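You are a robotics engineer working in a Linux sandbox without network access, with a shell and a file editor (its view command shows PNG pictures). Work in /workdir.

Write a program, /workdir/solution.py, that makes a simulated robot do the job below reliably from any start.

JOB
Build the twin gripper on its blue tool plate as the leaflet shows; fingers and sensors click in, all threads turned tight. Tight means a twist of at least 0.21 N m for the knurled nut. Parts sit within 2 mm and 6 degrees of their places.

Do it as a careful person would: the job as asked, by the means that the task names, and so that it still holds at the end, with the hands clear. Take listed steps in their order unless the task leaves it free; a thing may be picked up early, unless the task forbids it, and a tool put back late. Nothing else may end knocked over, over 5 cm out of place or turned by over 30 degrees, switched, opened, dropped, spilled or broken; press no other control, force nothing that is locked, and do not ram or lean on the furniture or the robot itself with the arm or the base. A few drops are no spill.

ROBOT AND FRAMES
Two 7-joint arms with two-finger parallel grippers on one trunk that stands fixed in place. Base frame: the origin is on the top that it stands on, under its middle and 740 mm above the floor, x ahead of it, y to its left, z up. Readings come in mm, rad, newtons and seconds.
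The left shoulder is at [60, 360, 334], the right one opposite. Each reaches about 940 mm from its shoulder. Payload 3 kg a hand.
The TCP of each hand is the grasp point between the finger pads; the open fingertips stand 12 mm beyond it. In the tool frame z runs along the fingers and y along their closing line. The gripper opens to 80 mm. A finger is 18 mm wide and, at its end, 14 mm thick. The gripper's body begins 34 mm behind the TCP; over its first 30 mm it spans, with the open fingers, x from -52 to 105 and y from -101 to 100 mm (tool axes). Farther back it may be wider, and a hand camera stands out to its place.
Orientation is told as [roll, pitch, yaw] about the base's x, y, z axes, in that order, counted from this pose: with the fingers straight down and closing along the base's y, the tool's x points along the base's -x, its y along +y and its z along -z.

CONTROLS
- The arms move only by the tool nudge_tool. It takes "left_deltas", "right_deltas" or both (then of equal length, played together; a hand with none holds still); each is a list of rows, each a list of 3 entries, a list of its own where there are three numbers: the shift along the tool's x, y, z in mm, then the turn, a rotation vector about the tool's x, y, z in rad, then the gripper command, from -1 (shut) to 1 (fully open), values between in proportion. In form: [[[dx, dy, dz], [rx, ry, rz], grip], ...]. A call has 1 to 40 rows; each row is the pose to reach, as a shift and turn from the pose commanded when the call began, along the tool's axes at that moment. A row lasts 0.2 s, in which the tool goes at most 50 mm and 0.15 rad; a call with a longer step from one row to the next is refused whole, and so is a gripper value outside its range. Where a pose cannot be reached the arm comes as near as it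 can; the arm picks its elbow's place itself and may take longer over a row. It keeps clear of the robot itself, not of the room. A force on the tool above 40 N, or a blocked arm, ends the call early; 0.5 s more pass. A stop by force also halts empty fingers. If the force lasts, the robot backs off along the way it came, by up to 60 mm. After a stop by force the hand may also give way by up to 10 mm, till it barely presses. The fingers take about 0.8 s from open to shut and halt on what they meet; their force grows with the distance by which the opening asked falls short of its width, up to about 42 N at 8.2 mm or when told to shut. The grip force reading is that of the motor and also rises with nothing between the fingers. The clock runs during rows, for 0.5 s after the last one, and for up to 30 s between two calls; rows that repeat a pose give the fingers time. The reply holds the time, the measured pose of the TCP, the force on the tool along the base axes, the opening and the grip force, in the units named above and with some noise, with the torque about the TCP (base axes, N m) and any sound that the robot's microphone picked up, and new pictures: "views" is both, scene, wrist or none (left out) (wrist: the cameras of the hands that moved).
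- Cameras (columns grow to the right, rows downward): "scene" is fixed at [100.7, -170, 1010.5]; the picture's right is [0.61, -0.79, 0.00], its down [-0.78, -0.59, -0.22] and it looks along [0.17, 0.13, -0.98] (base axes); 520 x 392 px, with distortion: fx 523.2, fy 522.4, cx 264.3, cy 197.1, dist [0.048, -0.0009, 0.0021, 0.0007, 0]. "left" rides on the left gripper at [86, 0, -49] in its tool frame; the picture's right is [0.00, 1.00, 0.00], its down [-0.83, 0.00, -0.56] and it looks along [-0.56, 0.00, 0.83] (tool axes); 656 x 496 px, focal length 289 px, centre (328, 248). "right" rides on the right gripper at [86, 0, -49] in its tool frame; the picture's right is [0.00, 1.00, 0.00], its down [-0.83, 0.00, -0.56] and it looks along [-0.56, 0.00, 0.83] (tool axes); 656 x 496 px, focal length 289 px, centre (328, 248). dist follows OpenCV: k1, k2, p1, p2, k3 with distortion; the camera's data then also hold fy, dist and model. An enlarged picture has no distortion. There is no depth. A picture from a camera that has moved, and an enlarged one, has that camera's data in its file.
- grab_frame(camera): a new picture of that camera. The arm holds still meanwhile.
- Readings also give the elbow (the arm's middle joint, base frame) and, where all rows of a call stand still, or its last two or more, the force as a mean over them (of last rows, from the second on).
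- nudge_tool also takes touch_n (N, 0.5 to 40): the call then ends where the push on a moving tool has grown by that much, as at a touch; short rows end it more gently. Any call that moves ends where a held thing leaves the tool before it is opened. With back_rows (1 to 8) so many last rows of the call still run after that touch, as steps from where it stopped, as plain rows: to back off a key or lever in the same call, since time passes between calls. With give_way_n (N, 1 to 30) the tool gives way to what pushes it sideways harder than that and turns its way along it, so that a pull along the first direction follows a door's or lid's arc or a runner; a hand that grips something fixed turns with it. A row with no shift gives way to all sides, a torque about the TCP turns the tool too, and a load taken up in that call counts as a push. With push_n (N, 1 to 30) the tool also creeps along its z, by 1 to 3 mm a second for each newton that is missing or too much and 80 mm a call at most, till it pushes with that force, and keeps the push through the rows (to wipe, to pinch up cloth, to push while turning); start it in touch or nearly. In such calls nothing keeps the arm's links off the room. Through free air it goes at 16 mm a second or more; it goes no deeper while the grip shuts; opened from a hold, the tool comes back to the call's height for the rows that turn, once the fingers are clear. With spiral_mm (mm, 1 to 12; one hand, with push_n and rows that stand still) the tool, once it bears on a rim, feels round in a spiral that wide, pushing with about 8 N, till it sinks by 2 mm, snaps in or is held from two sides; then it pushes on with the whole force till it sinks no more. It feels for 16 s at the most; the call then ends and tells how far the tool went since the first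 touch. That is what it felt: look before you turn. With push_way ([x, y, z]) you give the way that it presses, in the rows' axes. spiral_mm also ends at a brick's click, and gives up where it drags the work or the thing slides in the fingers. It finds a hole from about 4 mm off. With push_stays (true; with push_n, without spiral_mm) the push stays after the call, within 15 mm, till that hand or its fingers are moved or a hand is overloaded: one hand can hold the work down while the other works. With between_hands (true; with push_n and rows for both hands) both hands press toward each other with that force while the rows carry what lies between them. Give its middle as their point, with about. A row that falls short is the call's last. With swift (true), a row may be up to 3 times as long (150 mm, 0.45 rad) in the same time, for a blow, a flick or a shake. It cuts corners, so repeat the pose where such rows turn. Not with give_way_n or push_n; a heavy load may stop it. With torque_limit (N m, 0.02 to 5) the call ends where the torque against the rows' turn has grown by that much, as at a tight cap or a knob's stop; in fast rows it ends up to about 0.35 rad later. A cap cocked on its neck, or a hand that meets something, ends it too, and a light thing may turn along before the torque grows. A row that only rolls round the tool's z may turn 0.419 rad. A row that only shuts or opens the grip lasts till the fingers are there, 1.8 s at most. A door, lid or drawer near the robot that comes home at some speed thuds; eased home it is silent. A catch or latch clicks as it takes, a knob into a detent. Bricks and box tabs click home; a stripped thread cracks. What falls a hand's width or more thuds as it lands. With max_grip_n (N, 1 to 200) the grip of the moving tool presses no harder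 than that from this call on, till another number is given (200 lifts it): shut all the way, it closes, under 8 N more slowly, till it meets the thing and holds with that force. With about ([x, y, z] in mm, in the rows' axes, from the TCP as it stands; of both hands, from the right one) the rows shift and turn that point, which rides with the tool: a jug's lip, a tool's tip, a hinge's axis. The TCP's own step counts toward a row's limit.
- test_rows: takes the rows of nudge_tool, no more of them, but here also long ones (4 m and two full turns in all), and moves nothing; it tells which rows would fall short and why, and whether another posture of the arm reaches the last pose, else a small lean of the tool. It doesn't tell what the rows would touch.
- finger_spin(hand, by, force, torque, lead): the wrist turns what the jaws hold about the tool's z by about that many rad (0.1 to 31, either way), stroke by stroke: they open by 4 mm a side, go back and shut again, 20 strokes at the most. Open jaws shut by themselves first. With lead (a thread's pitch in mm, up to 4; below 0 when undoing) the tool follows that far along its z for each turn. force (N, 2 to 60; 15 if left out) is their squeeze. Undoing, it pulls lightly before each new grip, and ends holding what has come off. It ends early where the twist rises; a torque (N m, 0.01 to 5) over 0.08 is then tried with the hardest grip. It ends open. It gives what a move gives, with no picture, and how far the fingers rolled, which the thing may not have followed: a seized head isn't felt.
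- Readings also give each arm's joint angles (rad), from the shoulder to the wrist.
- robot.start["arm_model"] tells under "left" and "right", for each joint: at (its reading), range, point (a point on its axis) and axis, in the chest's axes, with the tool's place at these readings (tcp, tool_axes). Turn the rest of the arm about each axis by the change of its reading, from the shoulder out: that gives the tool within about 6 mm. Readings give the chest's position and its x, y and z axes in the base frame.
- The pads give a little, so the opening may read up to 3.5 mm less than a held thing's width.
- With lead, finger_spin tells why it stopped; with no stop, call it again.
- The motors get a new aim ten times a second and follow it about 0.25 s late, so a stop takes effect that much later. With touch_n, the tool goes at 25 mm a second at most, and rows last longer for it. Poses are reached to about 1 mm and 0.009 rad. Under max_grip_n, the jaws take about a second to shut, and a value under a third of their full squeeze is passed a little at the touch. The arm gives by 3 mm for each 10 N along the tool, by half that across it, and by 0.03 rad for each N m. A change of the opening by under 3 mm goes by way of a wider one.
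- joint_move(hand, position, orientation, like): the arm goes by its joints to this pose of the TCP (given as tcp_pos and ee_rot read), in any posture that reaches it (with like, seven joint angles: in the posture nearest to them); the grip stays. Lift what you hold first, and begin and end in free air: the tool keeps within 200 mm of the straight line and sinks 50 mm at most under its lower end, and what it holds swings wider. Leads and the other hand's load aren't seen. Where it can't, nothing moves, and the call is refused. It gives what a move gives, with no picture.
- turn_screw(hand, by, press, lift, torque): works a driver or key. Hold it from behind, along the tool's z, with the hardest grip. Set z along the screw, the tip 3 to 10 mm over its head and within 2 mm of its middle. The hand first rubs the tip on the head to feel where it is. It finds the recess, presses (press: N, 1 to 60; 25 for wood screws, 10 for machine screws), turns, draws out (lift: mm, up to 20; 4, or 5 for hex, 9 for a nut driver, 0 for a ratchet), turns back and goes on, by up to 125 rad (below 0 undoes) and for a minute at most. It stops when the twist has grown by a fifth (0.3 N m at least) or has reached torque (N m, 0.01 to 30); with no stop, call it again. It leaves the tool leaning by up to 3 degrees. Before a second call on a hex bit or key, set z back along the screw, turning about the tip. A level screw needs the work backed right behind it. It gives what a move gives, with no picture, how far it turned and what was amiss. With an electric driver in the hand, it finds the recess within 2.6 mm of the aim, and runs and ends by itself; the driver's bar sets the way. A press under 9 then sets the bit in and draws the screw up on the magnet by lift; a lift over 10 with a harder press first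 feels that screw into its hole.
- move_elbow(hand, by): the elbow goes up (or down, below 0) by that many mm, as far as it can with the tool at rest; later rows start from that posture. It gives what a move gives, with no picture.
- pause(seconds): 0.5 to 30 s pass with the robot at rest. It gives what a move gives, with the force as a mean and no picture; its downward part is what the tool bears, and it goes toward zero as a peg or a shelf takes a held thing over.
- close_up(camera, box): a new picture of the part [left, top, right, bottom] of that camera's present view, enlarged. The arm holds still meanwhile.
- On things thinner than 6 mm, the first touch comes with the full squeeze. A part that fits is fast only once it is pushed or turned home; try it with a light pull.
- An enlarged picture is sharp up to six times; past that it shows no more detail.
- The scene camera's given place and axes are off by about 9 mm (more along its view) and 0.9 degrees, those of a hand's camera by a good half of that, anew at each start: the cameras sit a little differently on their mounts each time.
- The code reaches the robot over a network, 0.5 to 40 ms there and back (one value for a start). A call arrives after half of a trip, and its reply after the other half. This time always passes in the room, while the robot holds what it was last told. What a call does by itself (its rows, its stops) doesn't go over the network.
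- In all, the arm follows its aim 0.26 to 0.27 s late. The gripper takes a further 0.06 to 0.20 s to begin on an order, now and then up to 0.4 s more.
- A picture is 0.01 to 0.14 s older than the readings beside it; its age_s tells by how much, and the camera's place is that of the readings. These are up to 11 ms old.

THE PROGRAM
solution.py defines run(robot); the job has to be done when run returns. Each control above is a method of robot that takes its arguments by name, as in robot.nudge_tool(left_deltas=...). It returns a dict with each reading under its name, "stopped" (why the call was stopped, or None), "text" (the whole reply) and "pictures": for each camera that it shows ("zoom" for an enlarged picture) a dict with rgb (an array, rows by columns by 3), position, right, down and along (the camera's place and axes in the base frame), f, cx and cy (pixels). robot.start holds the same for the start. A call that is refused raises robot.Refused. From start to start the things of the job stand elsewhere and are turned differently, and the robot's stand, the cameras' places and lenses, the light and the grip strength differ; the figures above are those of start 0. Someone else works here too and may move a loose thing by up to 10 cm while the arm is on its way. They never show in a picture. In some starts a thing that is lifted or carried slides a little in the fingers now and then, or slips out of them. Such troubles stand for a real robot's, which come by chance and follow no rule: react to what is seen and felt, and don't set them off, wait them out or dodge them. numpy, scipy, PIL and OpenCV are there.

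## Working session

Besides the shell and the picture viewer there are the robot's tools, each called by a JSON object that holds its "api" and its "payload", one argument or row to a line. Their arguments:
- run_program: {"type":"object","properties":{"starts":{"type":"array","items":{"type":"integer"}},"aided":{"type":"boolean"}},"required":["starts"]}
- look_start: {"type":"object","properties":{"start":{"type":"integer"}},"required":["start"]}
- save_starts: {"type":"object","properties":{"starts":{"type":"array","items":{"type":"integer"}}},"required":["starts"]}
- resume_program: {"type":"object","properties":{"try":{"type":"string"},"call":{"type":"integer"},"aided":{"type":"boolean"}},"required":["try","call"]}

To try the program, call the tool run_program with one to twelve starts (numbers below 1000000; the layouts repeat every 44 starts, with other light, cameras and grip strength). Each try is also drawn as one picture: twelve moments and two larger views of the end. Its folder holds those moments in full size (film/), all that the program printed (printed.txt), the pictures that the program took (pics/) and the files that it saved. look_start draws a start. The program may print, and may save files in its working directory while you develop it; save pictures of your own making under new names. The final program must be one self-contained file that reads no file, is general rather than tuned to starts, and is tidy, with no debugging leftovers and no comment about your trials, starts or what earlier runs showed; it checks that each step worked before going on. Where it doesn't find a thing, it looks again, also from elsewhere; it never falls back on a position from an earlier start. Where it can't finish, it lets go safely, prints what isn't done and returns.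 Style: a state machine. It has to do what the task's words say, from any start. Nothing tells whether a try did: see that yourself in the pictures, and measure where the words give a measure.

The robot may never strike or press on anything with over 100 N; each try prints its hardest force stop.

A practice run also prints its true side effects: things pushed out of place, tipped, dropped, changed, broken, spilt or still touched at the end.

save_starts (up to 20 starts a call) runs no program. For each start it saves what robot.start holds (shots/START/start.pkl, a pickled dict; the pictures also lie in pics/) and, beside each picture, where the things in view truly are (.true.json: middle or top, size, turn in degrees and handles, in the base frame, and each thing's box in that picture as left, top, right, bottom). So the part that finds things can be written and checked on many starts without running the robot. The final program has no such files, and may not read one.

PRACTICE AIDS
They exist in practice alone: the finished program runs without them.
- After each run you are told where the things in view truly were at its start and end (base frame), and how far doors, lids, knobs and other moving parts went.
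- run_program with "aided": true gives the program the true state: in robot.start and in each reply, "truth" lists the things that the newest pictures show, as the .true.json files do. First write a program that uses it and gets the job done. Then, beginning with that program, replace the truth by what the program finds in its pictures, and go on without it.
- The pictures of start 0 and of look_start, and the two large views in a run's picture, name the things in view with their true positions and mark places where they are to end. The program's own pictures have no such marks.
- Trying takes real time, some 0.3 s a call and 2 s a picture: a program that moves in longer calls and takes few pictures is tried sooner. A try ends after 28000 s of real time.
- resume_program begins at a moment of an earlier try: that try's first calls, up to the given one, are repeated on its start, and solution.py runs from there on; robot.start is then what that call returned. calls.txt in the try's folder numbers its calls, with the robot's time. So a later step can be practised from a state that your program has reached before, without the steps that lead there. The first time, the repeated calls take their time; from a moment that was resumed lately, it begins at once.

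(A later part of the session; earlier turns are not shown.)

```bash
cd /workdir; cat src/e_arm.py; cat tmp/seq.py tmp/lg.sh; cat dev_log.py exp_drop.py build.py
```

```text
# ---------------------------------------------------------------- one arm

class Arm:
    """Moves one arm and keeps its readings."""
    APART = 22.0  # what the robot keeps between its own links; half of it for the hand
    DEEP = 50.0   # the greatest lack of room that is told apart
    STYLES = [(0, 0, 1.0)] + [(sign * swivel, sign * flip, share) for sign in SIDES  # third joint, fifth joint, merit
                              for swivel, flip, share in ((0.7, 0, 0.9), (0, 1.2, 0.45), (0, 2.3, 0.3))]

    def __init__(self, robot, side):
        self.robot, self.side = robot, side
        self.kinematics = Kinematics(robot.start, side)
        self.other = None
        self.dice = np.random.default_rng(0)
        self.mount = np.eye(4)      # the hand camera's true pose in its reported one
        self.mat_colour = MAT_COLOUR
        self.load = NO_POINTS  # points of what the fingers hold, in the tool frame
        self.bias = np.eye(4)       # the tool's pose as the camera's place gives it, against the readings
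        self.shunned = []           # postures that led to trouble
        self.blocked = []           # postures in which the arm met something
        self.snaps = 0              # how many clicks the microphone has heard
        self.read(robot.start)
        self.aim = self.pose
        self.opening = self.width

    def read(self, reply):
        self.pose = (self.bias @ shift(*reply[f'{self.side}_tcp_pos'])
                     @ turn(Rotation.from_euler('xyz', reply[f'{self.side}_ee_rot']).as_rotvec()) @ DOWN)
        self.joints = np.array(reply[f'{self.side}_joint angles'])
        self.force = np.array(reply[f'{self.side}_force'])
        self.moment = np.array(reply[f'{self.side}_moment'])
        self.width = reply[f'{self.side}_grip_width']
        self.squeeze = reply[f'{self.side}_grasp_force']
        self.stopped = reply['stopped']
        self.text = reply['text']
        self.snaps += any(line.startswith('heard') and 'snap' in line for line in self.text.splitlines())

    # -- planning

    def other_balls(self, joints):
        """Balls that cover the other arm and its hand in a posture, and their radii."""
        other = self.other.kinematics
        hand = carry(other.forward(joints[None])[0][0], [(30, y, -60) for y in (-60, 0, 60)])
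        return np.vstack([other.balls(joints[None])[0], hand]), np.r_[Kinematics.RADII, 85, 85, 85]

    def hand_room(self, poses, relief, opening, others):
        """The hand's clearance from the table, the things on it and the other arm."""
        hand = carry(poses, hand_points(opening))
        return np.min([relief.clearance(hand), 10 * (hand[..., 2].min(1) - 1), hand[:, -len(HAND_POINTS):, 2].min(1) - 2,
                       gap_to_balls(hand[:, ::3], 0, *others) - self.APART / 2], axis=0)

    def arm_room(self, joints, relief, others):
        """The clearance of the arm's links, and that of the hand from the arm's own foot."""
        balls, radii = self.kinematics.balls(joints), Kinematics.RADII
        trunk, wrist, links = Kinematics.TRUNK, Kinematics.WRIST, slice(Kinematics.TRUNK.stop, None)
        skin = (balls[:, links, None] + radii[links, None, None] * BALL).reshape(len(joints), -1, 3)
        hand = carry(self.kinematics.forward(joints)[0], HAND_POINTS[::3])
        return np.min([relief.clearance(skin),
                       gap_to_balls(balls[:, links], radii[links], *others) - self.APART,
                       gap_to_balls(balls[:, wrist], radii[wrist], balls[:, trunk], radii[trunk]) - self.APART,
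                       gap_to_balls(hand, 0, balls[:, trunk], radii[trunk]) - self.APART / 2,
                       *[150 * (abs(joints - posture)[:, :4].max(1) - 0.2) for posture in self.blocked]], axis=0)

    def postures(self, poses, relief, opening, rise=0.0):
        """For each pose its best posture, that posture after a rise, and their merit (zero: none)."""
        poses, kinematics = np.reshape(poses, (-1, 4, 4)), self.kinematics
        raised, others = shift(z=rise) @ poses, self.other_balls(Kinematics.PARKED)
        best, merit, hand_room = np.zeros((2, len(poses), 7)), np.zeros(len(poses)), np.zeros(len(poses))
        reach = np.linalg.norm((carry(poses, [-210 * Z])[:, 0] - kinematics.shoulder)[:, :2], axis=1)
        for todo in np.array_split(np.flatnonzero(reach < 790), len(poses) // 400 + 1):
            hand_room[todo] = self.hand_room(poses[todo], relief, opening, others)
        for swivel, flip, share in self.STYLES:
            todo = np.flatnonzero((hand_room >= 2) & (merit < 0.9 * share * np.sqrt(ramp(hand_room, 0, 20)))
                                  & (reach < (350 if flip else 790)))
            if len(todo):
                low, reached = kinematics.solve(poses[todo], kinematics.seeds(poses[todo], swivel, flip))
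                todo, low = todo[reached], low[reached]
            if len(todo):
                high, reached = kinematics.solve(raised[todo], low)
                slack = np.minimum(kinematics.slack(low), kinematics.slack(high))
                room = np.min([hand_room[todo], self.arm_room(low, relief, others), self.arm_room(high, relief, others)], 0)
                value = share * np.sqrt(ramp(room, 0, 20) * ramp(slack, 0, Kinematics.SLACK))
                for posture in self.shunned:
                    off = abs(high - posture)
                    value *= np.where(off.max(1) < 0.25, 0.3, np.where(off[:, :5].max(1) < 0.2, 0.7, 1.0))
                better = reached & (slack > 0.1) & (room >= 2) & (value > merit[todo])
                merit[todo[better]] = value[better]
                best[:, todo[better]] = low[better], high[better]
        return best[0], best[1], merit

    def room(self, joints, relief):
        """The clearance of the arm, the hand and its load in each posture."""
        poses, others = self.kinematics.forward(joints)[0], self.other_balls(self.other.joints)
        rooms = [self.hand_room(poses, relief, round(self.width), others), self.arm_room(joints, relief, others)]
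        if len(self.load):
            rooms.append(relief.clearance(carry(poses, self.load)))
        return np.maximum(np.min(rooms, axis=0), -self.DEEP)

    def leg_room(self, start, end, relief):
        """The least clearance on the way from one posture to another; near its ends it need only grow."""
        room = self.room(np.linspace(start, end, int(abs(end - start).max() / 0.04) + 2), relief)
        room = room[np.argmax(room[:7] > -self.DEEP):]  # an arm that has strayed too near a wall may leave it
        growth = 1.5 * np.arange(len(room)) - 0.5
        return room[room < np.minimum(room[0] + growth, room[-1] + growth[::-1])].min(initial=np.inf)

    def waypoints(self, goal, relief):
        """The present posture, the goal, postures straight above these, and roomy ones scattered between them."""
        kinematics, ends = self.kinematics, np.array([self.joints, goal])
        poses, points = kinematics.forward(ends)[0], [ends]
        for height in (140, 190, 250, 330):
            lower = poses[:, 2, 3] < height - 15
            poses[lower, 2, 3] = height
            tops, reached = kinematics.solve(poses, ends)
            points.append(tops[lower & reached])
        vias = ends[0] + self.dice.uniform(0.1, 0.9, (100, 1)) * (ends[1] - ends[0])
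        vias[:, :4] += self.dice.normal(0, (0.2, 0.2, 0.35, 0.25), (100, 4))
        vias[:, 5] = np.pi - vias[:, 1] - vias[:, 3]
        poses = kinematics.forward(vias)[0]
        poses[:, :3, 3] = np.clip(poses[:, :3, 3], (250, -750, 180), (500, 750, 400))
        vias, reached = kinematics.solve(poses, vias)
        points = np.vstack(points + [vias[reached & (kinematics.slack(vias) > 0.12)]])
        return np.vstack([ends, points[2:][self.room(points, relief)[2:] > 5][:36]])

    def route(self, goal, relief, refused):
        """The shortest way to a posture that leaves enough room and avoids the refused legs; empty if there is none."""
        if self.room(goal[None], relief)[0] < -10:
            return []
        points, rooms = self.waypoints(goal, relief), {}
        lengths = np.linalg.norm((points[:, None] - points) * (1, 1, 1, 1, 0.5, 0.5, 0.3), axis=2) + 0.3
        for start, end in refused:
            lengths[np.ix_(abs(points - start).max(1) < 0.3, abs(points - end).max(1) < 0.3)] = np.inf
        for wanted in (13, 6, 1):
            costs = lengths.copy()
            for _ in range(300):
                _, following = csgraph.dijkstra(costs.T, indices=1, return_predecessors=True)
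                stops = [0]
                while following[stops[-1]] >= 0:
                    stops.append(following[stops[-1]])
                for leg in itertools.pairwise(stops):
                    if leg not in rooms:
                        rooms[leg] = self.leg_room(*points[list(leg)], relief)
                    if rooms[leg] < wanted:
                        costs[leg] = np.inf
                        break
                else:
                    if stops[-1] == 1:
                        return list(points[stops[1:]])
                    break
        return []

    # -- moving

    def travel(self, goal, relief):
        """Goes to a posture; where the robot refuses one route, by another."""
        refused = []
        for _ in range(3):
            route = self.route(goal, relief, refused)
            if not route and not self.rise_above(200):
                break
            for joints in route:
                start = self.joints
                if not self.jump(joints):
                    refused += [(start, joints), (self.joints, joints)]
                    break
                if joints is route[-1]:
                    return
        self.shunned.append(goal)
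        raise NoWay(f'no free way for the {self.side} arm')

    def jump(self, joints, splits=3):
        """Goes straight by the joints, in parts if the robot would not follow that way; tells whether it arrived."""
        poses = self.kinematics.forward(np.linspace(self.joints, joints, 13))[0]
        path = poses[:, :3, 3]
        chord = np.linspace(path[0], path[-1], len(path))
        if np.linalg.norm(path - chord, axis=1).max() < 175 and path[:, 2].min() > chord[:, 2].min() - 40:
            angles = Rotation.from_matrix((poses[-1] @ DOWN)[:3, :3]).as_euler('xyz')
            with contextlib.suppress(self.robot.Refused):
                self.read(self.robot.joint_move(hand=self.side, position=path[-1].tolist(),
                                                orientation=angles.tolist(), like=joints.tolist()))
                self.aim = self.pose
                if self.stopped:
                    self.blocked += [self.joints] * ('blocked' in self.stopped)
                    raise Trouble(self.stopped)
                return True
        return splits > 0 and self.jump((self.joints + joints) / 2, splits - 1) and self.jump(joints, splits - 1)

    def park(self, relief):
        off = abs(self.joints - Kinematics.PARKED)
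        if off[[1, 3, 5]].max() > 0.1 or off[[0, 2]].sum() > 0.5:
            self.travel(Kinematics.PARKED, relief)

    def play(self, rows, **options):
        """Runs rows of a pose, as six numbers from the present aim, and an opening; tells whether all ran."""
        deltas = [[way[:3].tolist(), way[3:].tolist(), opening / 40 - 1] for way, opening in rows]
        try:
            self.read(self.robot.nudge_tool(**{f'{self.side}_deltas': deltas}, **options))
        except self.robot.Refused as refusal:
            raise NoWay(f'the {self.side} arm refused to move: {refusal}') from refusal
        way, self.opening = rows[-1]
        done = not self.stopped and 'out of reach' not in self.text
        if self.stopped and "row's line" in self.stopped and np.linalg.norm(way[:3]) > 0.1:
            gone = untwist(inverse(self.aim) @ self.pose)[:3]
            self.aim = self.aim @ twist(way * (gone @ way[:3]) / (way[:3] @ way[:3]))
        else:
            self.aim = self.aim @ twist(way) if done and 'push_n' not in options else self.pose
        return done

    def move(self, goal=None, opening=None, step=40.0, roll=0.14, rest=0, **options):
        """Moves the tool in a straight line, by rows of at most the given step and roll, and then rests."""
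        way = np.zeros(6) if goal is None else untwist(inverse(self.aim) @ goal)
        opening = self.opening if opening is None else float(np.clip(opening, 0, 80))
        count = int(np.clip(np.ceil(max(np.linalg.norm(way[:3]) / step, np.linalg.norm(way[3:]) / roll)), 1, 40 - rest))
        return self.play([(way * min(1.0, (i + 1) / count), opening) for i in range(count + rest)], **options)

    def wind(self, stroke, shut, wide, **options):
        """Turns what is between the fingers clockwise by as many strokes as one call holds; ends open."""
        rolls = [angle * np.r_[0, 0, 0, Z] for angle in spread(0, stroke, 0.4)]
        rows = [(way, shut) for way in rolls + rolls[-1:]] + [(way, wide) for way in rolls[::-1] + rolls[:1]]
        return self.play(rows * (40 // len(rows)), **options)

    def rise(self, height, **options):
        return self.move(shift(z=height) @ self.aim, **options)

    def rise_above(self, level):
        """Rises till no point of the hand or its load is under the level; tells whether it had to."""
        lack = level - carry(self.pose, np.vstack([hand_points(round(self.width)), self.load]))[:, 2].min()
        if lack > 5:
            self.rise(lack, step=20)
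        return lack > 5

    def ease(self):
        """Gives way until the hand barely presses on anything."""
        for _ in range(3):
            if np.linalg.norm(self.force) > 3.5:
                self.move(shift(*self.force * (0.12, 0.12, 0.25)) @ self.aim, rest=1)

    def pause(self):
        self.read(self.robot.pause(seconds=0.5))

    # -- looking

    def camera(self, tool):
        return tool @ CAMERA @ self.mount

    def look(self, at=None, zoom=1.0, past_load=False):
        """A picture from the hand's camera, enlarged round a point if one is given."""
        if at is None:
            reply = self.robot.grab_frame(camera=self.side)
        else:
            seen = carry(inverse(self.camera(self.pose)), [at])[0]
            half = PICTURE / 2 / zoom
            middle = np.clip(PICTURE / 2 + FOCAL * seen[:2] / seen[2], half, PICTURE - half)
            box = np.r_[middle - half, middle + half].round().astype(int).tolist()
            reply = self.robot.close_up(camera=self.side, box=box)
        view = View(reply['pictures'][self.side if at is None else 'zoom'], self, past_load)
        self.bias = shift(*(view.tool - self.pose)[:3, 3]) @ self.bias
        self.aim = self.pose = view.tool
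        return view
import pickle,sys,numpy as np
np.set_printoptions(suppress=True,precision=2,linewidth=200)
log=pickle.load(open(f'/workdir/runs/{sys.argv[1]}/log.pkl','rb')); a,b=int(sys.argv[2]),int(sys.argv[3])
for i,(n,kw,r,tag) in enumerate(log):
    if not a<=i<=b: continue
    side=kw.get('hand') or kw.get('camera') or ('left' if 'left_deltas' in kw else 'right')
    if isinstance(r,dict) and 'left_joint angles' in r:
        tail=[l[:150] for l in r['text'].split('chest axes')[-1].split('\n')[1:]]
        print(i,tag,n,side,'pos',np.array(r[side+'_tcp_pos']).round(),'q',np.array(r[side+'_joint angles']),'F',np.array(r[side+'_force']).round(),f"w{r[side+'_grip_width']:.0f}",*tail)
    elif isinstance(r,str): print(i,tag,n,side,'REFUSED',np.array(kw.get('position',0)).round(),np.array(kw.get('like',0)))
    else: print(i,tag,n,side)
#!/bin/bash
# lg.sh RUN [tail]
grep -E "PLAN|!!|LOST|stock" /workdir/runs/$1/log.txt | sed -E 's/ q\[[^]]*\]//; s/ stroke 0//; s/   stock .*missing/   stock/; s/centring //g; s/gripper //g; s/knurled //g; s/sleeve //g; s/ finger//g; s/ +/ /g' | uniq -c | sed -E 's/^ +1 //; s/^ +//' | cut -c1-170 | tail -${2:-14}


CAP = 3000
LOG = open('log.txt', 'w')
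HIST = []
def note(*a): print(*a, file=LOG, flush=True)
def sixs(p): v = untwist(p); return f'{v[:3]} {np.degrees(v[3:]).round(1)}'

import fcntl
@contextlib.contextmanager
def slot_lock():
    try: files = [open(f'/tmp/devlock{i}', 'a') for i in range(3)]
    except OSError:
        yield; return
    got = None
    while not got:
        for f in files:
            try: fcntl.flock(f, fcntl.LOCK_EX | fcntl.LOCK_NB); got = f; break
            except OSError: pass
        else: time.sleep(1)
    try: yield
    finally:
        for f in files: f.close()

def run(robot):
    robot = Recorder(robot)
    b = Builder(robot)
    t00 = time.time(); events = []
    def true_near(kind, mid):
        return min((t for t in robot.last.get('truth') or [] if t['name'] == kind.name), key=lambda t: np.linalg.norm(t['centre'] - mid), default=None)
    step0 = b.step
    def step(state):
        robot.tag = state.__name__; t0 = time.time()
        note(f'== {state.__name__} call {len(robot.log)} t={robot.last["t"]:.0f} real={t0-t00:.0f} cpu={time.process_time():.0f}')
        if t0 - t00 > CAP: note('   !! CAP'); events.append('CAP'); return None
        if state.__name__ in ('choose', 'inspect', 'finish', 'find'):
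            S = b.scene
            d = (dict(start={k: v for k, v in robot.start.items() if k != 'pictures'}, things=[(t.kind.name, t.pose) for t in S.things], heights=S.fixtures.heights, open_mat=S.open_mat,
                             slots=[(s.filled, s.started) for s in S.slots], arms=[a.side for a in b.planner.arms], dragged=S.dragged))
            pickle.dump(d, open('scene.pkl' if b.moves == 0 else 'last.pkl', 'wb'))
            HIST.append((len(robot.log), state.__name__, d['things'], d['slots'])); pickle.dump(HIST, open('hist.pkl', 'wb'))
        if state.__name__ in ('take_stock', 'find0'):
            with slot_lock(): nxt = step0(state)
        else: nxt = step0(state)
        if state.__name__ == 'choose' and nxt == b.approach:
            p, q = b.pick, b.place
            note(f'   PLAN {p.arm.side} {p.thing.kind.name} at {p.thing.middle.round()} up{p.thing.pose[2,2]:.1f} lean {np.degrees(p.grasp.lean):.0f} w{p.grasp.width} open {p.opening} m{p.merit:.2f} q{p.hover.round(1)} -> {q.slot or ("stand" if q.holder else q.pose[:2,3].round())} m{q.merit:.2f} stroke {np.degrees(q.stroke):.0f} cpu {time.time()-t0:.0f}')
        if state.__name__ in ('take_stock', 'find') or (state.__name__ == 'confirm' and nxt != b.choose):
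            note('   stock', ' '.join(f'{t.kind.name.replace(" finger", "").split()[-1]}{t.rating:.2f}' for t in b.scene.things), 'missing', [k.name for k in PARTS if b.scene.missing(k) > 0], [(t['centre'], t['tilt']) for t in robot.last.get('truth') or [] if any(k.name == t['name'] and b.scene.missing(k) > 0 for k in PARTS)])
        if state.__name__ == 'calibrate':
            pickle.dump({a.side: a.mount for a in b.planner.arms}, open('mounts.pkl', 'wb'))
            note('   mounts', [(a.side, sixs(a.mount)) for a in b.planner.arms])
        return nxt
    b.step = step
    play0 = Arm.play
    def play(arm, rows, **kw):
        ok = play0(arm, rows, **kw)
        tail = [l for l in arm.text.split('chest axes')[-1].split('\n')[1:] if not l.startswith('stop') and 'head pan' not in l and 'head tilt' not in l]
        if robot.tag in ('insert', 'start_nut', 'screw', 'tighten', 'release', 'set_down', 'press', 'drag', 'rake') or tail or (arm.stopped):
            rel = ''
            if b.place: rel = ('part-place ' + str(((arm.pose @ b.held) - b.place.pose)[:3, 3].round(1))) if b.held is not None else 'tool ' + str((lambda v: np.r_[v[:3], 57.3 * v[3:]].round(1))(untwist(inverse(b.place.pose @ b.pick.grasp.pose) @ arm.pose)))
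            note(f'   mv#{len(robot.log)-1}', ' '.join(f'{k[:5]}{v:.3g}' for k, v in kw.items() if k != 'push_way'), rel, 'F', arm.force.round(1), f'w{arm.width:.1f} sq{arm.squeeze:.0f}', (arm.stopped or '').replace('stopped in ', '').replace(' hand)', ')').replace('the force on the tool changed by as much as', 'touch')[:50], *[l[:70] for l in tail])
        return ok
    Arm.play = play
    hold0 = b.sight_hold
    def sight_hold(view):
        r = hold0(view)
        v = untwist(b.held @ inverse(b.gripped)); mid = carry(view.tool @ b.held, [b.kind.middle])[0]; tr = true_near(b.kind, mid)
        note(f'      hold {np.r_[v[:3], v[3:] * 57.3].round(1)} s={r:.2f}', f'true-est {(tr["centre"] - mid).round(1)} tilt {tr["tilt"]}' if tr else '')
        return r
    b.sight_hold = sight_hold
    follow0 = b.follow_holder
    def follow_holder(view, part):
        h = b.place.holder; p0 = h.pose
        try: follow0(view, part)
        finally:
            v = untwist(inverse(p0) @ h.pose)
            note(f'      {h.kind.name[-5:]} d {v[:2].round(1)} {v[5] * 57.3:.1f} r={h.rating:.2f}')
    b.follow_holder = follow_holder
    hole0 = Scene.in_hole
    def in_hole(s, kind, seat, depth, views):
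        t = hole0(s, kind, seat, depth, views); tr = true_near(kind, t.middle)
        note(f'      seated {kind.name} dz {t.pose[2, 3] - seat[2, 3]:.2f} r={t.rating:.2f}', f'true {tr["foot_top_z"]} yaw {tr["yaw"]} off {np.linalg.norm((tr["centre"] - t.middle)[:2]):.0f}' if tr else '')
        return t
    Scene.in_hole = in_hole
    lose0 = Scene.lose
    def lose(s, thing):
        tr = true_near(thing.kind, thing.middle)
        note('   LOST', thing.kind.name, thing.middle.round(), f'true {tr["centre"]} tilt {tr["tilt"]}' if tr else '')
        lose0(s, thing)
    Scene.lose = lose
    import builtins
    def say(*a, **k):
        if 'file' not in k: note('   ..' if str(a[0]).startswith('not done') else '   !!', *a)
        else: builtins.print(*a, **k)
    globals()['print'] = say
    try:
        b.run()
    except Exception:
        note(traceback.format_exc()); builtins.print(traceback.format_exc()[-150:])
    robot.save()
    builtins.print(f'filled {sum(s.filled for s in b.scene.slots)} moves {b.moves} troubles {b.troubles} real={time.time()-t00:.0f} cpu={time.process_time():.0f}', *events)


deliver0 = Builder.deliver
def deliver(self):
    if not hasattr(self, 'rng'):
        self.rng = np.random.default_rng(int(abs(self.scene.plate.pose[0, 3]) * 1000)); self.drops = set(self.rng.choice(np.arange(1, 14), 2, replace=False).tolist())
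    if self.moves in self.drops:
        self.drops.remove(self.moves); arm = self.arm
        self.check_hold()
        route = arm.route(self.place.hover, self.scene.cover(), [])
        if route:
            for q in route[:-1]: arm.jump(q)
            share = self.rng.uniform(0.85, 1) if self.rng.random() < 0.3 else self.rng.uniform(0.1, 0.9)
            arm.jump(arm.joints + share * (route[-1] - arm.joints))
            note('   !! TESTDROP', self.kind.name, arm.pose[:3, 3].round())
            arm.move(opening=self.pick.grasp.width + 20, rest=1); arm.move(opening=0)
            arm.travel(self.place.hover, self.scene.cover())
    return deliver0(self)
Builder.deliver = deliver
import sys,glob
# usage: build.py [extra files...]  -> solution.py
s=''.join(open(f).read() for f in sorted(glob.glob('/workdir/src/*.py'))+sys.argv[1:])
open('/workdir/solution.py','w').write(s); compile(s,'solution.py','exec'); print(len(s.split('\n')),'lines')
```

```bash
cd /workdir; for s in 251 252 253; do echo "#### $s"; grep -n "does not go in" runs/032_start$s/log.txt; done; n=$(grep -n "does not go in" runs/032_start252/log.txt | head -1 | cut -d: -f1); sed -n "$((n-48)),$((n+8))p" runs/032_start252/log.txt | cut -c1-190
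```

```text
#### 251
571:   !! insert: the vee finger does not go in
634:   !! insert: the vee finger does not go in
#### 252
439:   !! insert: the vee finger does not go in
#### 253
449:   !! insert: the vee finger does not go in
   mv#484 touch15.6 part-place [ 0.  -0.3 -0.1] F [ 0.8  3.9 13.9] w13.5 sq25  heard: snap
== release call 485 t=1090 real=1721 cpu=331
   mv#485  part-place [ 0.1 -0.4 -0.1] F [ 2.8 -0.9  3.9] w13.5 sq25 
   mv#486  part-place [ 0.  -0.4 -0.1] F [1.8 1.8 2.5] w13.5 sq25 
   mv#487  part-place [ 0.  -0.4 -0.1] F [ 0.8 -0.3  0.8] w13.5 sq25 
   mv#488  part-place [-0.  -0.4 -0.2] F [0.7 0.4 0.6] w21.4 sq0 
   mv#489  tool [  0.4  -0.3 -54.1  -0.    0.3   0.4] F [ 0.  -0.1  0.2] w21.4 sq0 
== check call 490 t=1096 real=1728 cpu=331
      plate d [ 0.4 -0.4] -0.0 r=0.89
      seated sleeve sensor dz -0.81 r=0.92 true [4.0, 62.0] yaw -164.0 off 1
== choose call 491 t=1096 real=1728 cpu=331
   PLAN left vee finger at [298.  50.  26.] up1.0 lean 0 w16 open 29 m1.00 q[ 0.9  0.   0.   2.7  0.   0.4 -0.9] -> the vee finger on the left m0.91 stroke 0 cpu 2
== approach call 491 t=1096 real=1730 cpu=333
== grip call 495 t=1103 real=1735 cpu=333
== deliver call 500 t=1111 real=1740 cpu=333
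== insert call 501 t=1113 real=1743 cpu=333
      hold [-1.  -0.3  0.  -0.1 -0.2  0. ] s=0.76 true-est [0.6 0.1 0.5] tilt 0
      plate d [ 0.1 -0.2] 0.1 r=0.86
   mv#502  part-place [ 1.   0.  16.4] F [0.9 0.  0.1] w15.7 sq25 
      hold [-0.9 -0.4  0.  -0.  -0.2  0. ] s=0.75 true-est [ 1.  -0.5 -0.6] tilt 1
      plate d [-0.2 -0.2] 0.0 r=0.89
   mv#504  part-place [-0.4 -0.6 13. ] F [0. 0. 0.] w15.7 sq26 
   mv#505 touch15.7 part-place [0.1 0.  7.5] F [-0.1  0.2  1.1] w15.7 sq25 row 15 (left): touch was asked; the commanded pose
   mv#506  part-place [-0.9 -0.2 15.4] F [ 0.6 -0.7 -0.4] w15.7 sq24 
== insert call 507 t=1121 real=1753 cpu=334
      hold [-1.1 -0.4 -0.   0.  -0.1 -0. ] s=0.71 true-est [ 1.3 -0.5  0.2] tilt 1
      plate d [ 0.2 -0.1] -0.0 r=0.88
   mv#508  part-place [ 0.   0.4 13.1] F [ 0.1  0.7 -0.9] w15.7 sq25 
   mv#509 touch15 part-place [ 0.1 -0.6  7.9] F [0.2 0.3 0.6] w15.7 sq25 row 13 (left): touch was asked; the commanded pose
   mv#510  part-place [ 1.   0.  15.9] F [ 0.4  0.8 -0.6] w15.7 sq25 
== insert call 511 t=1126 real=1761 cpu=334
      hold [-1.2 -0.4 -0.   0.1 -0.2 -0. ] s=0.74 true-est [ 1.2  0.4 -0.4] tilt 0
      plate d [-0.4  0.2] 0.0 r=0.89
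   mv#512  part-place [ 0.2 -1.  11.8] F [0.5 0.5 0.6] w15.7 sq25 
   mv#513 touch15.7 part-place [-0.2 -0.2  7.9] F [0.2 0.6 1.1] w15.7 sq26 row 14 (left): touch was asked; the commanded pose
   mv#514  part-place [-0.9  0.1 16.9] F [ 0.2  0.8 -0.7] w15.7 sq25 
== insert call 515 t=1132 real=1770 cpu=334
      hold [-1.2 -0.4 -0.   0.1 -0.2 -0. ] s=0.71 true-est [ 1.6 -0.7  0.1] tilt 0
      plate d [ 0.3 -0.1] 0.0 r=0.89
   mv#516  part-place [ 1.8  0.  10.7] F [-0.4 -0.7 -0.8] w15.7 sq25 
   mv#517 touch15.4 part-place [1.  0.1 8.4] F [-0.4  0.8  0.6] w15.7 sq25 row 12 (left): touch was asked; the commanded pose
   mv#518  part-place [ 1.2  0.2 16.4] F [0.5 0.2 0. ] w15.7 sq25 
== insert call 519 t=1137 real=1778 cpu=334
      hold [-1.2 -0.4 -0.   0.  -0.2 -0. ] s=0.76 true-est [ 1.1 -0.5 -0.1] tilt 0
      plate d [-0.   0.2] -0.0 r=0.89
   mv#520  part-place [-0.4 -0.1 12.4] F [-1.1  0.2 -0.4] w15.7 sq25 
   mv#521 touch15.7 part-place [-0.3 -0.1  7.4] F [-0.3  1.   1. ] w15.7 sq26 row 14 (left): touch was asked; the commanded pose
   mv#522  part-place [-0.5 -0.1 16. ] F [-0.4 -0.3  0.7] w15.7 sq25 
   !! insert: the vee finger does not go in
== recover call 523 t=1143 real=1788 cpu=335
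== choose call 525 t=1145 real=1789 cpu=335
== deliver call 525 t=1145 real=1790 cpu=335
== insert call 526 t=1148 real=1793 cpu=335
      hold [-1.2 -0.4  0.   0.  -0.1 -0. ] s=0.72 true-est [0.9 1.3 0.1] tilt 0
      stand d [ 0.4 -0.5] 0.2 r=0.95
   mv#527  part-place [ 0.1  0.1 16.7] F [-0.3  0.7 -0.2] w15.7 sq24 
      hold [-1.2 -0.4 -0.   0.  -0.  -0. ] s=0.80 true-est [ 0.9  1.1 -0.2] tilt 0
```

```bash
cd /workdir; cat src/g_scene.py
```

```text
# ---------------------------------------------------------------- what is on the table

@dataclass(eq=False)
class Slot:
    """Where one part belongs."""
    step: int       # in the leaflet
    kind: Kind
    place: tuple    # of the seated part, in the plate's frame
    depth: float    # how far the part goes in after it reaches the rim
    started: bool = False  # a part is in it, but not known to be home
    filled: bool = False
    twists: int = 0        # how often its nut has been turned hard

    def __str__(self):
        return f'the {self.kind.name} on the {"left" if self.place[0] < 0 else "right"}'


def leaflet():
    """The parts in the leaflet's order; the plate's label is at -y."""
    return [Slot(step, kind, (52 * side + x, y, z), depth)
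            for step, kind, (x, y, z), depth in (
                (2, BUSH, (0, 12, 3), 9), (3, BODY, (0, 12, 12), 15), (4, NUT, (0, -42, 20), 7),
                (5, SENSOR, (0, 47, 4), 8), (6, VEE, (-12.5, 12, 61), 9), (6, FLAT, (12.5, 12, 61), 9))
            for side in SIDES]


class Scene:
    """The plate with what is fitted to it, the loose parts and the fixtures."""
    AREA = (20, -880), (660, 460)
    ANY_WAY = (3, 3, 5, 0.15, 0.15, 0.15), (5, 3, 2, 1.2, 1)  # the freedom and the reaches of a fit that may lift and tip

    def __init__(self):
        self.slots = leaflet()
        self.plate = None
        self.loose, self.stands = [], []
        self.fixtures = self.headroom()
        self.open_mat = None
        self.doubt = None         # a place where things are not as expected
        self.refuted = []         # things that seemed to be there, but were not at a close look
        self.mishaps = []         # the places where a part could not be taken
        self.dragged = np.eye(4)  # how far the robot has moved the plate, in the plate's own frame

    @staticmethod
    def headroom(*edge):
        """A relief that covers anything which may stand on the table."""
        relief = Relief.of_room(*edge)
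        x, _ = Relief.places()
        np.maximum(relief.heights, np.where(x > 40, np.clip(1.75 * (x - 470), 125, 270), Relief.NOTHING),
                   out=relief.heights)
        return relief

    @property
    def things(self):
        return [self.plate] * bool(self.plate) + self.loose + self.stands

    def others(self, thing):
        return [other for other in self.things if other is not thing]

    def relief(self, *without):
        relief = Relief(self.fixtures.heights)
        for thing in self.things:
            if thing not in without:
                relief.add(thing.points)
        for slot in self.slots:
            if slot.started and slot not in without:
                relief.add(carry(shift(z=slot.depth) @ self.seat(slot), slot.kind.points))
        return relief

    def cover(self, height=60):
        """The relief with all of the table taken as filled to a height, since things may have been moved."""
        return Relief(np.maximum(self.relief().heights, np.where(Relief.places()[0] > 40, height, Relief.NOTHING)))

    def due(self):
        """The open slots of the leaflet's next step."""
        step = min((slot.step for slot in self.slots if not slot.filled), default=None)
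        return [slot for slot in self.slots if slot.step == step and not slot.filled]

    def seat(self, slot):
        return self.plate.pose @ shift(*slot.place)

    @contextlib.contextmanager
    def plate_at(self, pose):
        """Supposes for a while that the plate lay elsewhere."""
        before, self.plate.pose = self.plate.pose, pose
        yield
        self.plate.pose = before

    def mark(self, slot, filled):
        """Notes a slot's state; the plate's shape takes in the parts on it."""
        slot.filled, slot.started = filled, False
        shapes = [shape.moved(np.array(slot.place)) for slot in self.slots if slot.filled for shape in slot.kind.shapes]
        self.plate.kind = Kind(PLATE.name, PLATE.shapes + shapes, step=PLATE.step)

    def missing(self, kind):
        """How many parts of a kind are still needed but not known."""
        return (sum(slot.kind is kind and not (slot.filled or slot.started) for slot in self.slots)
                - sum(thing.kind is kind for thing in self.loose))

    def rough_plate(self, views):
        """The largest blue patch on the table as a pose, or None."""
        volume = Volume(views, *self.AREA)
        blue = ndimage.binary_opening(volume.paint('blue', 12) > 0.4, np.ones((7, 7)))
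        labels, count = ndimage.label(ndimage.binary_fill_holes(blue))
        sizes = np.bincount(labels[labels > 0], minlength=count + 1)
        if sizes.max() * Relief.CELL ** 2 < 9000:
            return None
        middle, size, angle = cv2.minAreaRect(volume.places[labels == sizes.argmax()].astype(np.float32))
        return shift(*middle) @ turn(np.radians(angle + 90 * (size[0] < size[1])) * Z)

    def calibrate(self, arm, views, rough):
        """Finds how a hand's camera sits on its mount, and the plate with it; tells whether that worked."""
        results = []
        for start in (rough, rough @ turn(np.pi * Z)):
            def plate(numbers):
                return start @ twist([*numbers[6:8], 0, 0, 0, numbers[8]])

            def as_seen(numbers, view):
                return view.pose @ inverse(twist(numbers[:6])) @ inverse(view.pose) @ plate(numbers)

            arm.mount = np.eye(4)
            numbers = fit(PLATE, views, as_seen, [6, 6, 12, 0.015, 0.015, 0.015, 8, 8, 0.06],
                          [18, 14, 10, 8, 5, 3, 2, 1.2, 1, 1])
            arm.mount = twist(numbers[:6])
            results.append((Thing(PLATE, plate(numbers), rate(PLATE, plate(numbers), views) or 0.0), arm.mount))
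        best, arm.mount = max(results, key=lambda result: result[0].rating)
        if best.rating > FOUND:
            self.plate = best
        return best.rating > FOUND

    def find_stands(self, volume):
        for kind in (FINGER_STAND, SENSOR_STAND):
            found = [refine(guess, volume.views, self.things) for guess in volume.candidates(kind, kind.rests[0], 4)]
            found = [stand for stand in found if stand.rating > FOUND
                     and all(stand.overlap(thing) < 0.2 for thing in self.things)]
            self.stands += sorted(found, key=lambda stand: -stand.rating)[:1]

    def in_hole(self, kind, seat, depth, views):
        """The part that may be in a hole, at the height at which it fits the pictures best."""
        return max((refine(Thing(kind, shift(z=height) @ seat), views, self.things,
                           (0.1, 0.1, 3, 0, 0, 0), (3, 2, 1, 0.7)) for height in spread(0, depth, 4)),
                   key=lambda thing: thing.rating)

    def search(self, volume, kinds=PARTS):
        """Looks for the missing parts in their slots, plainly on the table, then in any pose; returns the loose ones."""
        for slot in self.due():
            if self.missing(slot.kind) > 0 and not slot.started:
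                slot.started = self.in_hole(slot.kind, self.seat(slot), slot.depth, volume.views).rating > 0.65
        found, known = [], len(self.loose)
        for finds, least in ((self.plain_finds, PLAIN), (self.finds_at_blobs, PLAIN), (self.finds_on_plate, PLAIN),
                             (self.odd_finds, FOUND - 0.05)):
            found += [thing for kind in kinds if self.missing(kind) > 0 for thing in finds(kind, volume)]
            for thing in sorted(found, key=self.trust, reverse=True):
                if self.trust(thing) > least and self.missing(thing.kind) > 0 and self.has_room(thing):
                    self.loose.append(thing)
        return self.loose[known:]

    def trust(self, thing):
        """A thing's rating, less where a close look has shown such a thing not to be."""
        return thing.rating - 0.1 * sum(other.kind is thing.kind and np.linalg.norm(other.middle - thing.middle) < 25
                                        for other in self.refuted)

    def plain_finds(self, kind, volume, level=0.0, count=4):
        """What looks like such a part lying flat at a level, or a little raised if that fits clearly better."""
        guesses = (filter(self.has_room, volume.candidates(kind, shift(z=level) @ rest, 12)) for rest in kind.rests)
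        for guess in [guess for some in guesses for guess in itertools.islice(some, count)]:
            flat = refine(guess, volume.views, self.things)
            if flat.rating > FOUND:
                raised = refine(flat, volume.views, self.things, *self.ANY_WAY)
                yield raised if raised.rating > flat.rating + 0.04 and raised.points[:, 2].min() > -1.5 else flat

    def finds_at_blobs(self, kind, volume):
        """The best ways to explain by such a part what else there is on the mat."""
        for place in volume.blobs(self.open_mat)[:5] if self.open_mat is not None else ():
            yield from self.plain_finds(kind, volume.near(place, kind.radius + 10), count=2)
            for yaw in circle(12 if kind.rounded else 0):
                yield refine(Thing(kind, shift(*place) @ turn(yaw * Z) @ kind.rests[1]), volume.views, self.things,
                             (4, 4, 0, 0, 0, 0.25), (4, 3, 2, 1.2, 1))

    def finds_on_plate(self, kind, volume):
        return list(filter(self.on_plate, self.plain_finds(kind, volume.near(self.plate.middle, 110), 12)))

    def on_plate(self, thing, margin=1.0):
        return PLATE.holds(carry(inverse(self.plate.pose), [thing.middle * (1, 1, 0)]), margin)[0]

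    def odd_finds(self, kind, volume):
        """What looks like such a part leaning on something or lying on top of it."""
        relief, tried = self.relief(), []
        parts = self.loose + [Thing(slot.kind, self.seat(slot)) for slot in self.slots if slot.filled or slot.started]
        alike = [part for part in parts if part.kind is kind or (kind is BUSH and part.kind in CLICKING)]

        def possible(thing):
            """Whether it rests on something, and is more than the image of a known part behind it."""
            lowest, middle = thing.points[:, 2].min(), thing.middle
            return (self.has_room(thing) and lowest > -4 and min(lowest, relief.clearance(thing.points, (14,))) < 10
                    and sum(view.sees([middle])[0] * (1 if view.sees(2 * middle[None] - view.eye, alike)[0] else -1)
                            for view in volume.views) > 0)

        def likeliest(things):
            return filter(possible, sorted(things, key=lambda thing: -thing.rating))

        hints = likeliest(guess for height in (0, 10, 20, 36, 70)[:5 if kind in CLICKING else 3] for rest in kind.rests
                          for guess in volume.candidates(kind, shift(z=height) @ rest, 6))
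        hints = (hint for hint in hints if all(np.linalg.norm((hint.middle - old) * (1, 1, 0.3)) > 15 for old in tried))
        for hint in itertools.islice(hints, 3):
            tried.append(hint.middle)
            near = volume.near(hint.middle, kind.radius + 16)
            guesses = likeliest(guess for attitude in kind.attitudes for rise in (-7, 0, 7)
                                for guess in near.candidates(kind, shift(z=hint.middle[2] + rise) @ attitude, 1))
            for thing in likeliest(refine(guess, volume.views, self.things, *self.ANY_WAY)
                                   for guess in itertools.islice(guesses, 14)):
                yield Thing(kind, thing.pose, thing.rating - 0.02)  # so free a fit is flattered
                if thing.rating > PLAIN and self.missing(kind) == 1:
                    return

    def track(self, views, focus=None, held=()):
        """Checks the things in view; fits the one in focus anew, and forgets those that are gone."""
        for thing in [thing for thing in self.things if thing is focus or thing not in self.stands]:
            others = self.others(thing) + list(held)
            corners, share = carry(thing.pose, thing.kind.coarse), 0.6 if thing in self.loose else 0.1
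            near = [view for view in views if view.scale(thing.middle) > 0.7 and view.sees(corners, others).mean() > share]
            rating = rate(thing.kind, thing.pose, near, others) if near else None
            enough = np.clip(thing.rating - 0.12, FOUND - 0.12, FOUND) if thing in self.loose else FOUND
            if rating is None or (thing is not focus and rating > enough):
                continue
            seen = refine(thing, near, others)
            if seen.rating < PLAIN:
                wider = refine(thing, near, others, (8, 8, 0, 0, 0, 0.2), (12, 8, 5, 3, 2, 1.2, 1))
                seen = wider if wider.rating > seen.rating + 0.03 else seen
            if seen.rating > enough:
                thing.pose, thing.rating = seen.pose, seen.rating
            elif thing not in self.stands and (thing is focus or seen.rating < enough - 0.15):
                self.lose(thing)

    def lose(self, thing):
        self.doubt = thing.middle
        if thing is self.plate:
            self.plate.rating = 0.0
        elif thing in self.loose:
            self.loose.remove(thing)

    def find_plate(self, volume):
        """Looks for the plate after it has been moved."""
        found = [refine(Thing(guess.kind, pose), volume.views, (), (6, 6, 0, 0, 0, 0.08), (10, 6, 3, 2, 1.2, 1))
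                 for guess in volume.candidates(self.plate.kind, np.eye(4), 3)
                 for pose in (guess.pose, guess.pose @ turn(np.pi * Z))]
        for seen in found:
            if seen.rating > max(FOUND, self.plate.rating):
                self.plate.pose, self.plate.rating = seen.pose, seen.rating

    def has_room(self, thing):
        """Whether a thing can be there; it may stick in one of the plate's holes."""
        in_the_open = self.open_mat is None or self.open_mat[Relief.cells(thing.middle)]
        return in_the_open and all(thing.overlap(other) < (0.45 if other is self.plate and thing.kind is BUSH else 0.2)
                                   for other in self.things)

    def map_fixtures(self, volume):
        """Takes what is neither mat nor a known thing for a fixture: in front a leaflet, else nearly as tall as long."""
        x, y = np.moveaxis(volume.places, -1, 0)
        mat = volume.paint('mat', 0)
        known = Relief()
        for thing in self.things:
            known.add(thing.points)
        edge = y[ndimage.binary_opening(mat > 0.5, np.ones((9, 9)))].min()
        on_table = y > edge
        unknown = (mat < 0.15) & on_table & (x > 150) & (known.widen(4)[volume.window] < 0)
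        unknown = ndimage.binary_opening(np.pad(unknown, 11, 'edge'), np.ones((21, 21)))[11:-11, 11:-11]
        unknown |= np.cumsum(unknown & (x > 440), axis=0) > 10
        behind_front = Relief.CELL * np.cumsum(ndimage.maximum_filter1d(unknown & (x > 440), 21, axis=1), axis=0)
        patches = ndimage.label(unknown)[0]
        lengths = [0] + [Relief.CELL * max(patches[box].shape) for box in ndimage.find_objects(patches)]
        tops = np.clip(0.87 * np.take(lengths, patches), 73, 110)
        heights = np.where(unknown, np.where(x > 440, np.minimum(2 * behind_front + 8, 270), tops), Relief.NOTHING)
        self.fixtures = self.headroom(edge)
        self.fixtures.heights[volume.window] = np.maximum(Relief.of_room(edge).heights[volume.window], heights)
        self.open_mat = np.zeros(Relief.SIZE, bool)
        self.open_mat[volume.window] = on_table & ~unknown
```

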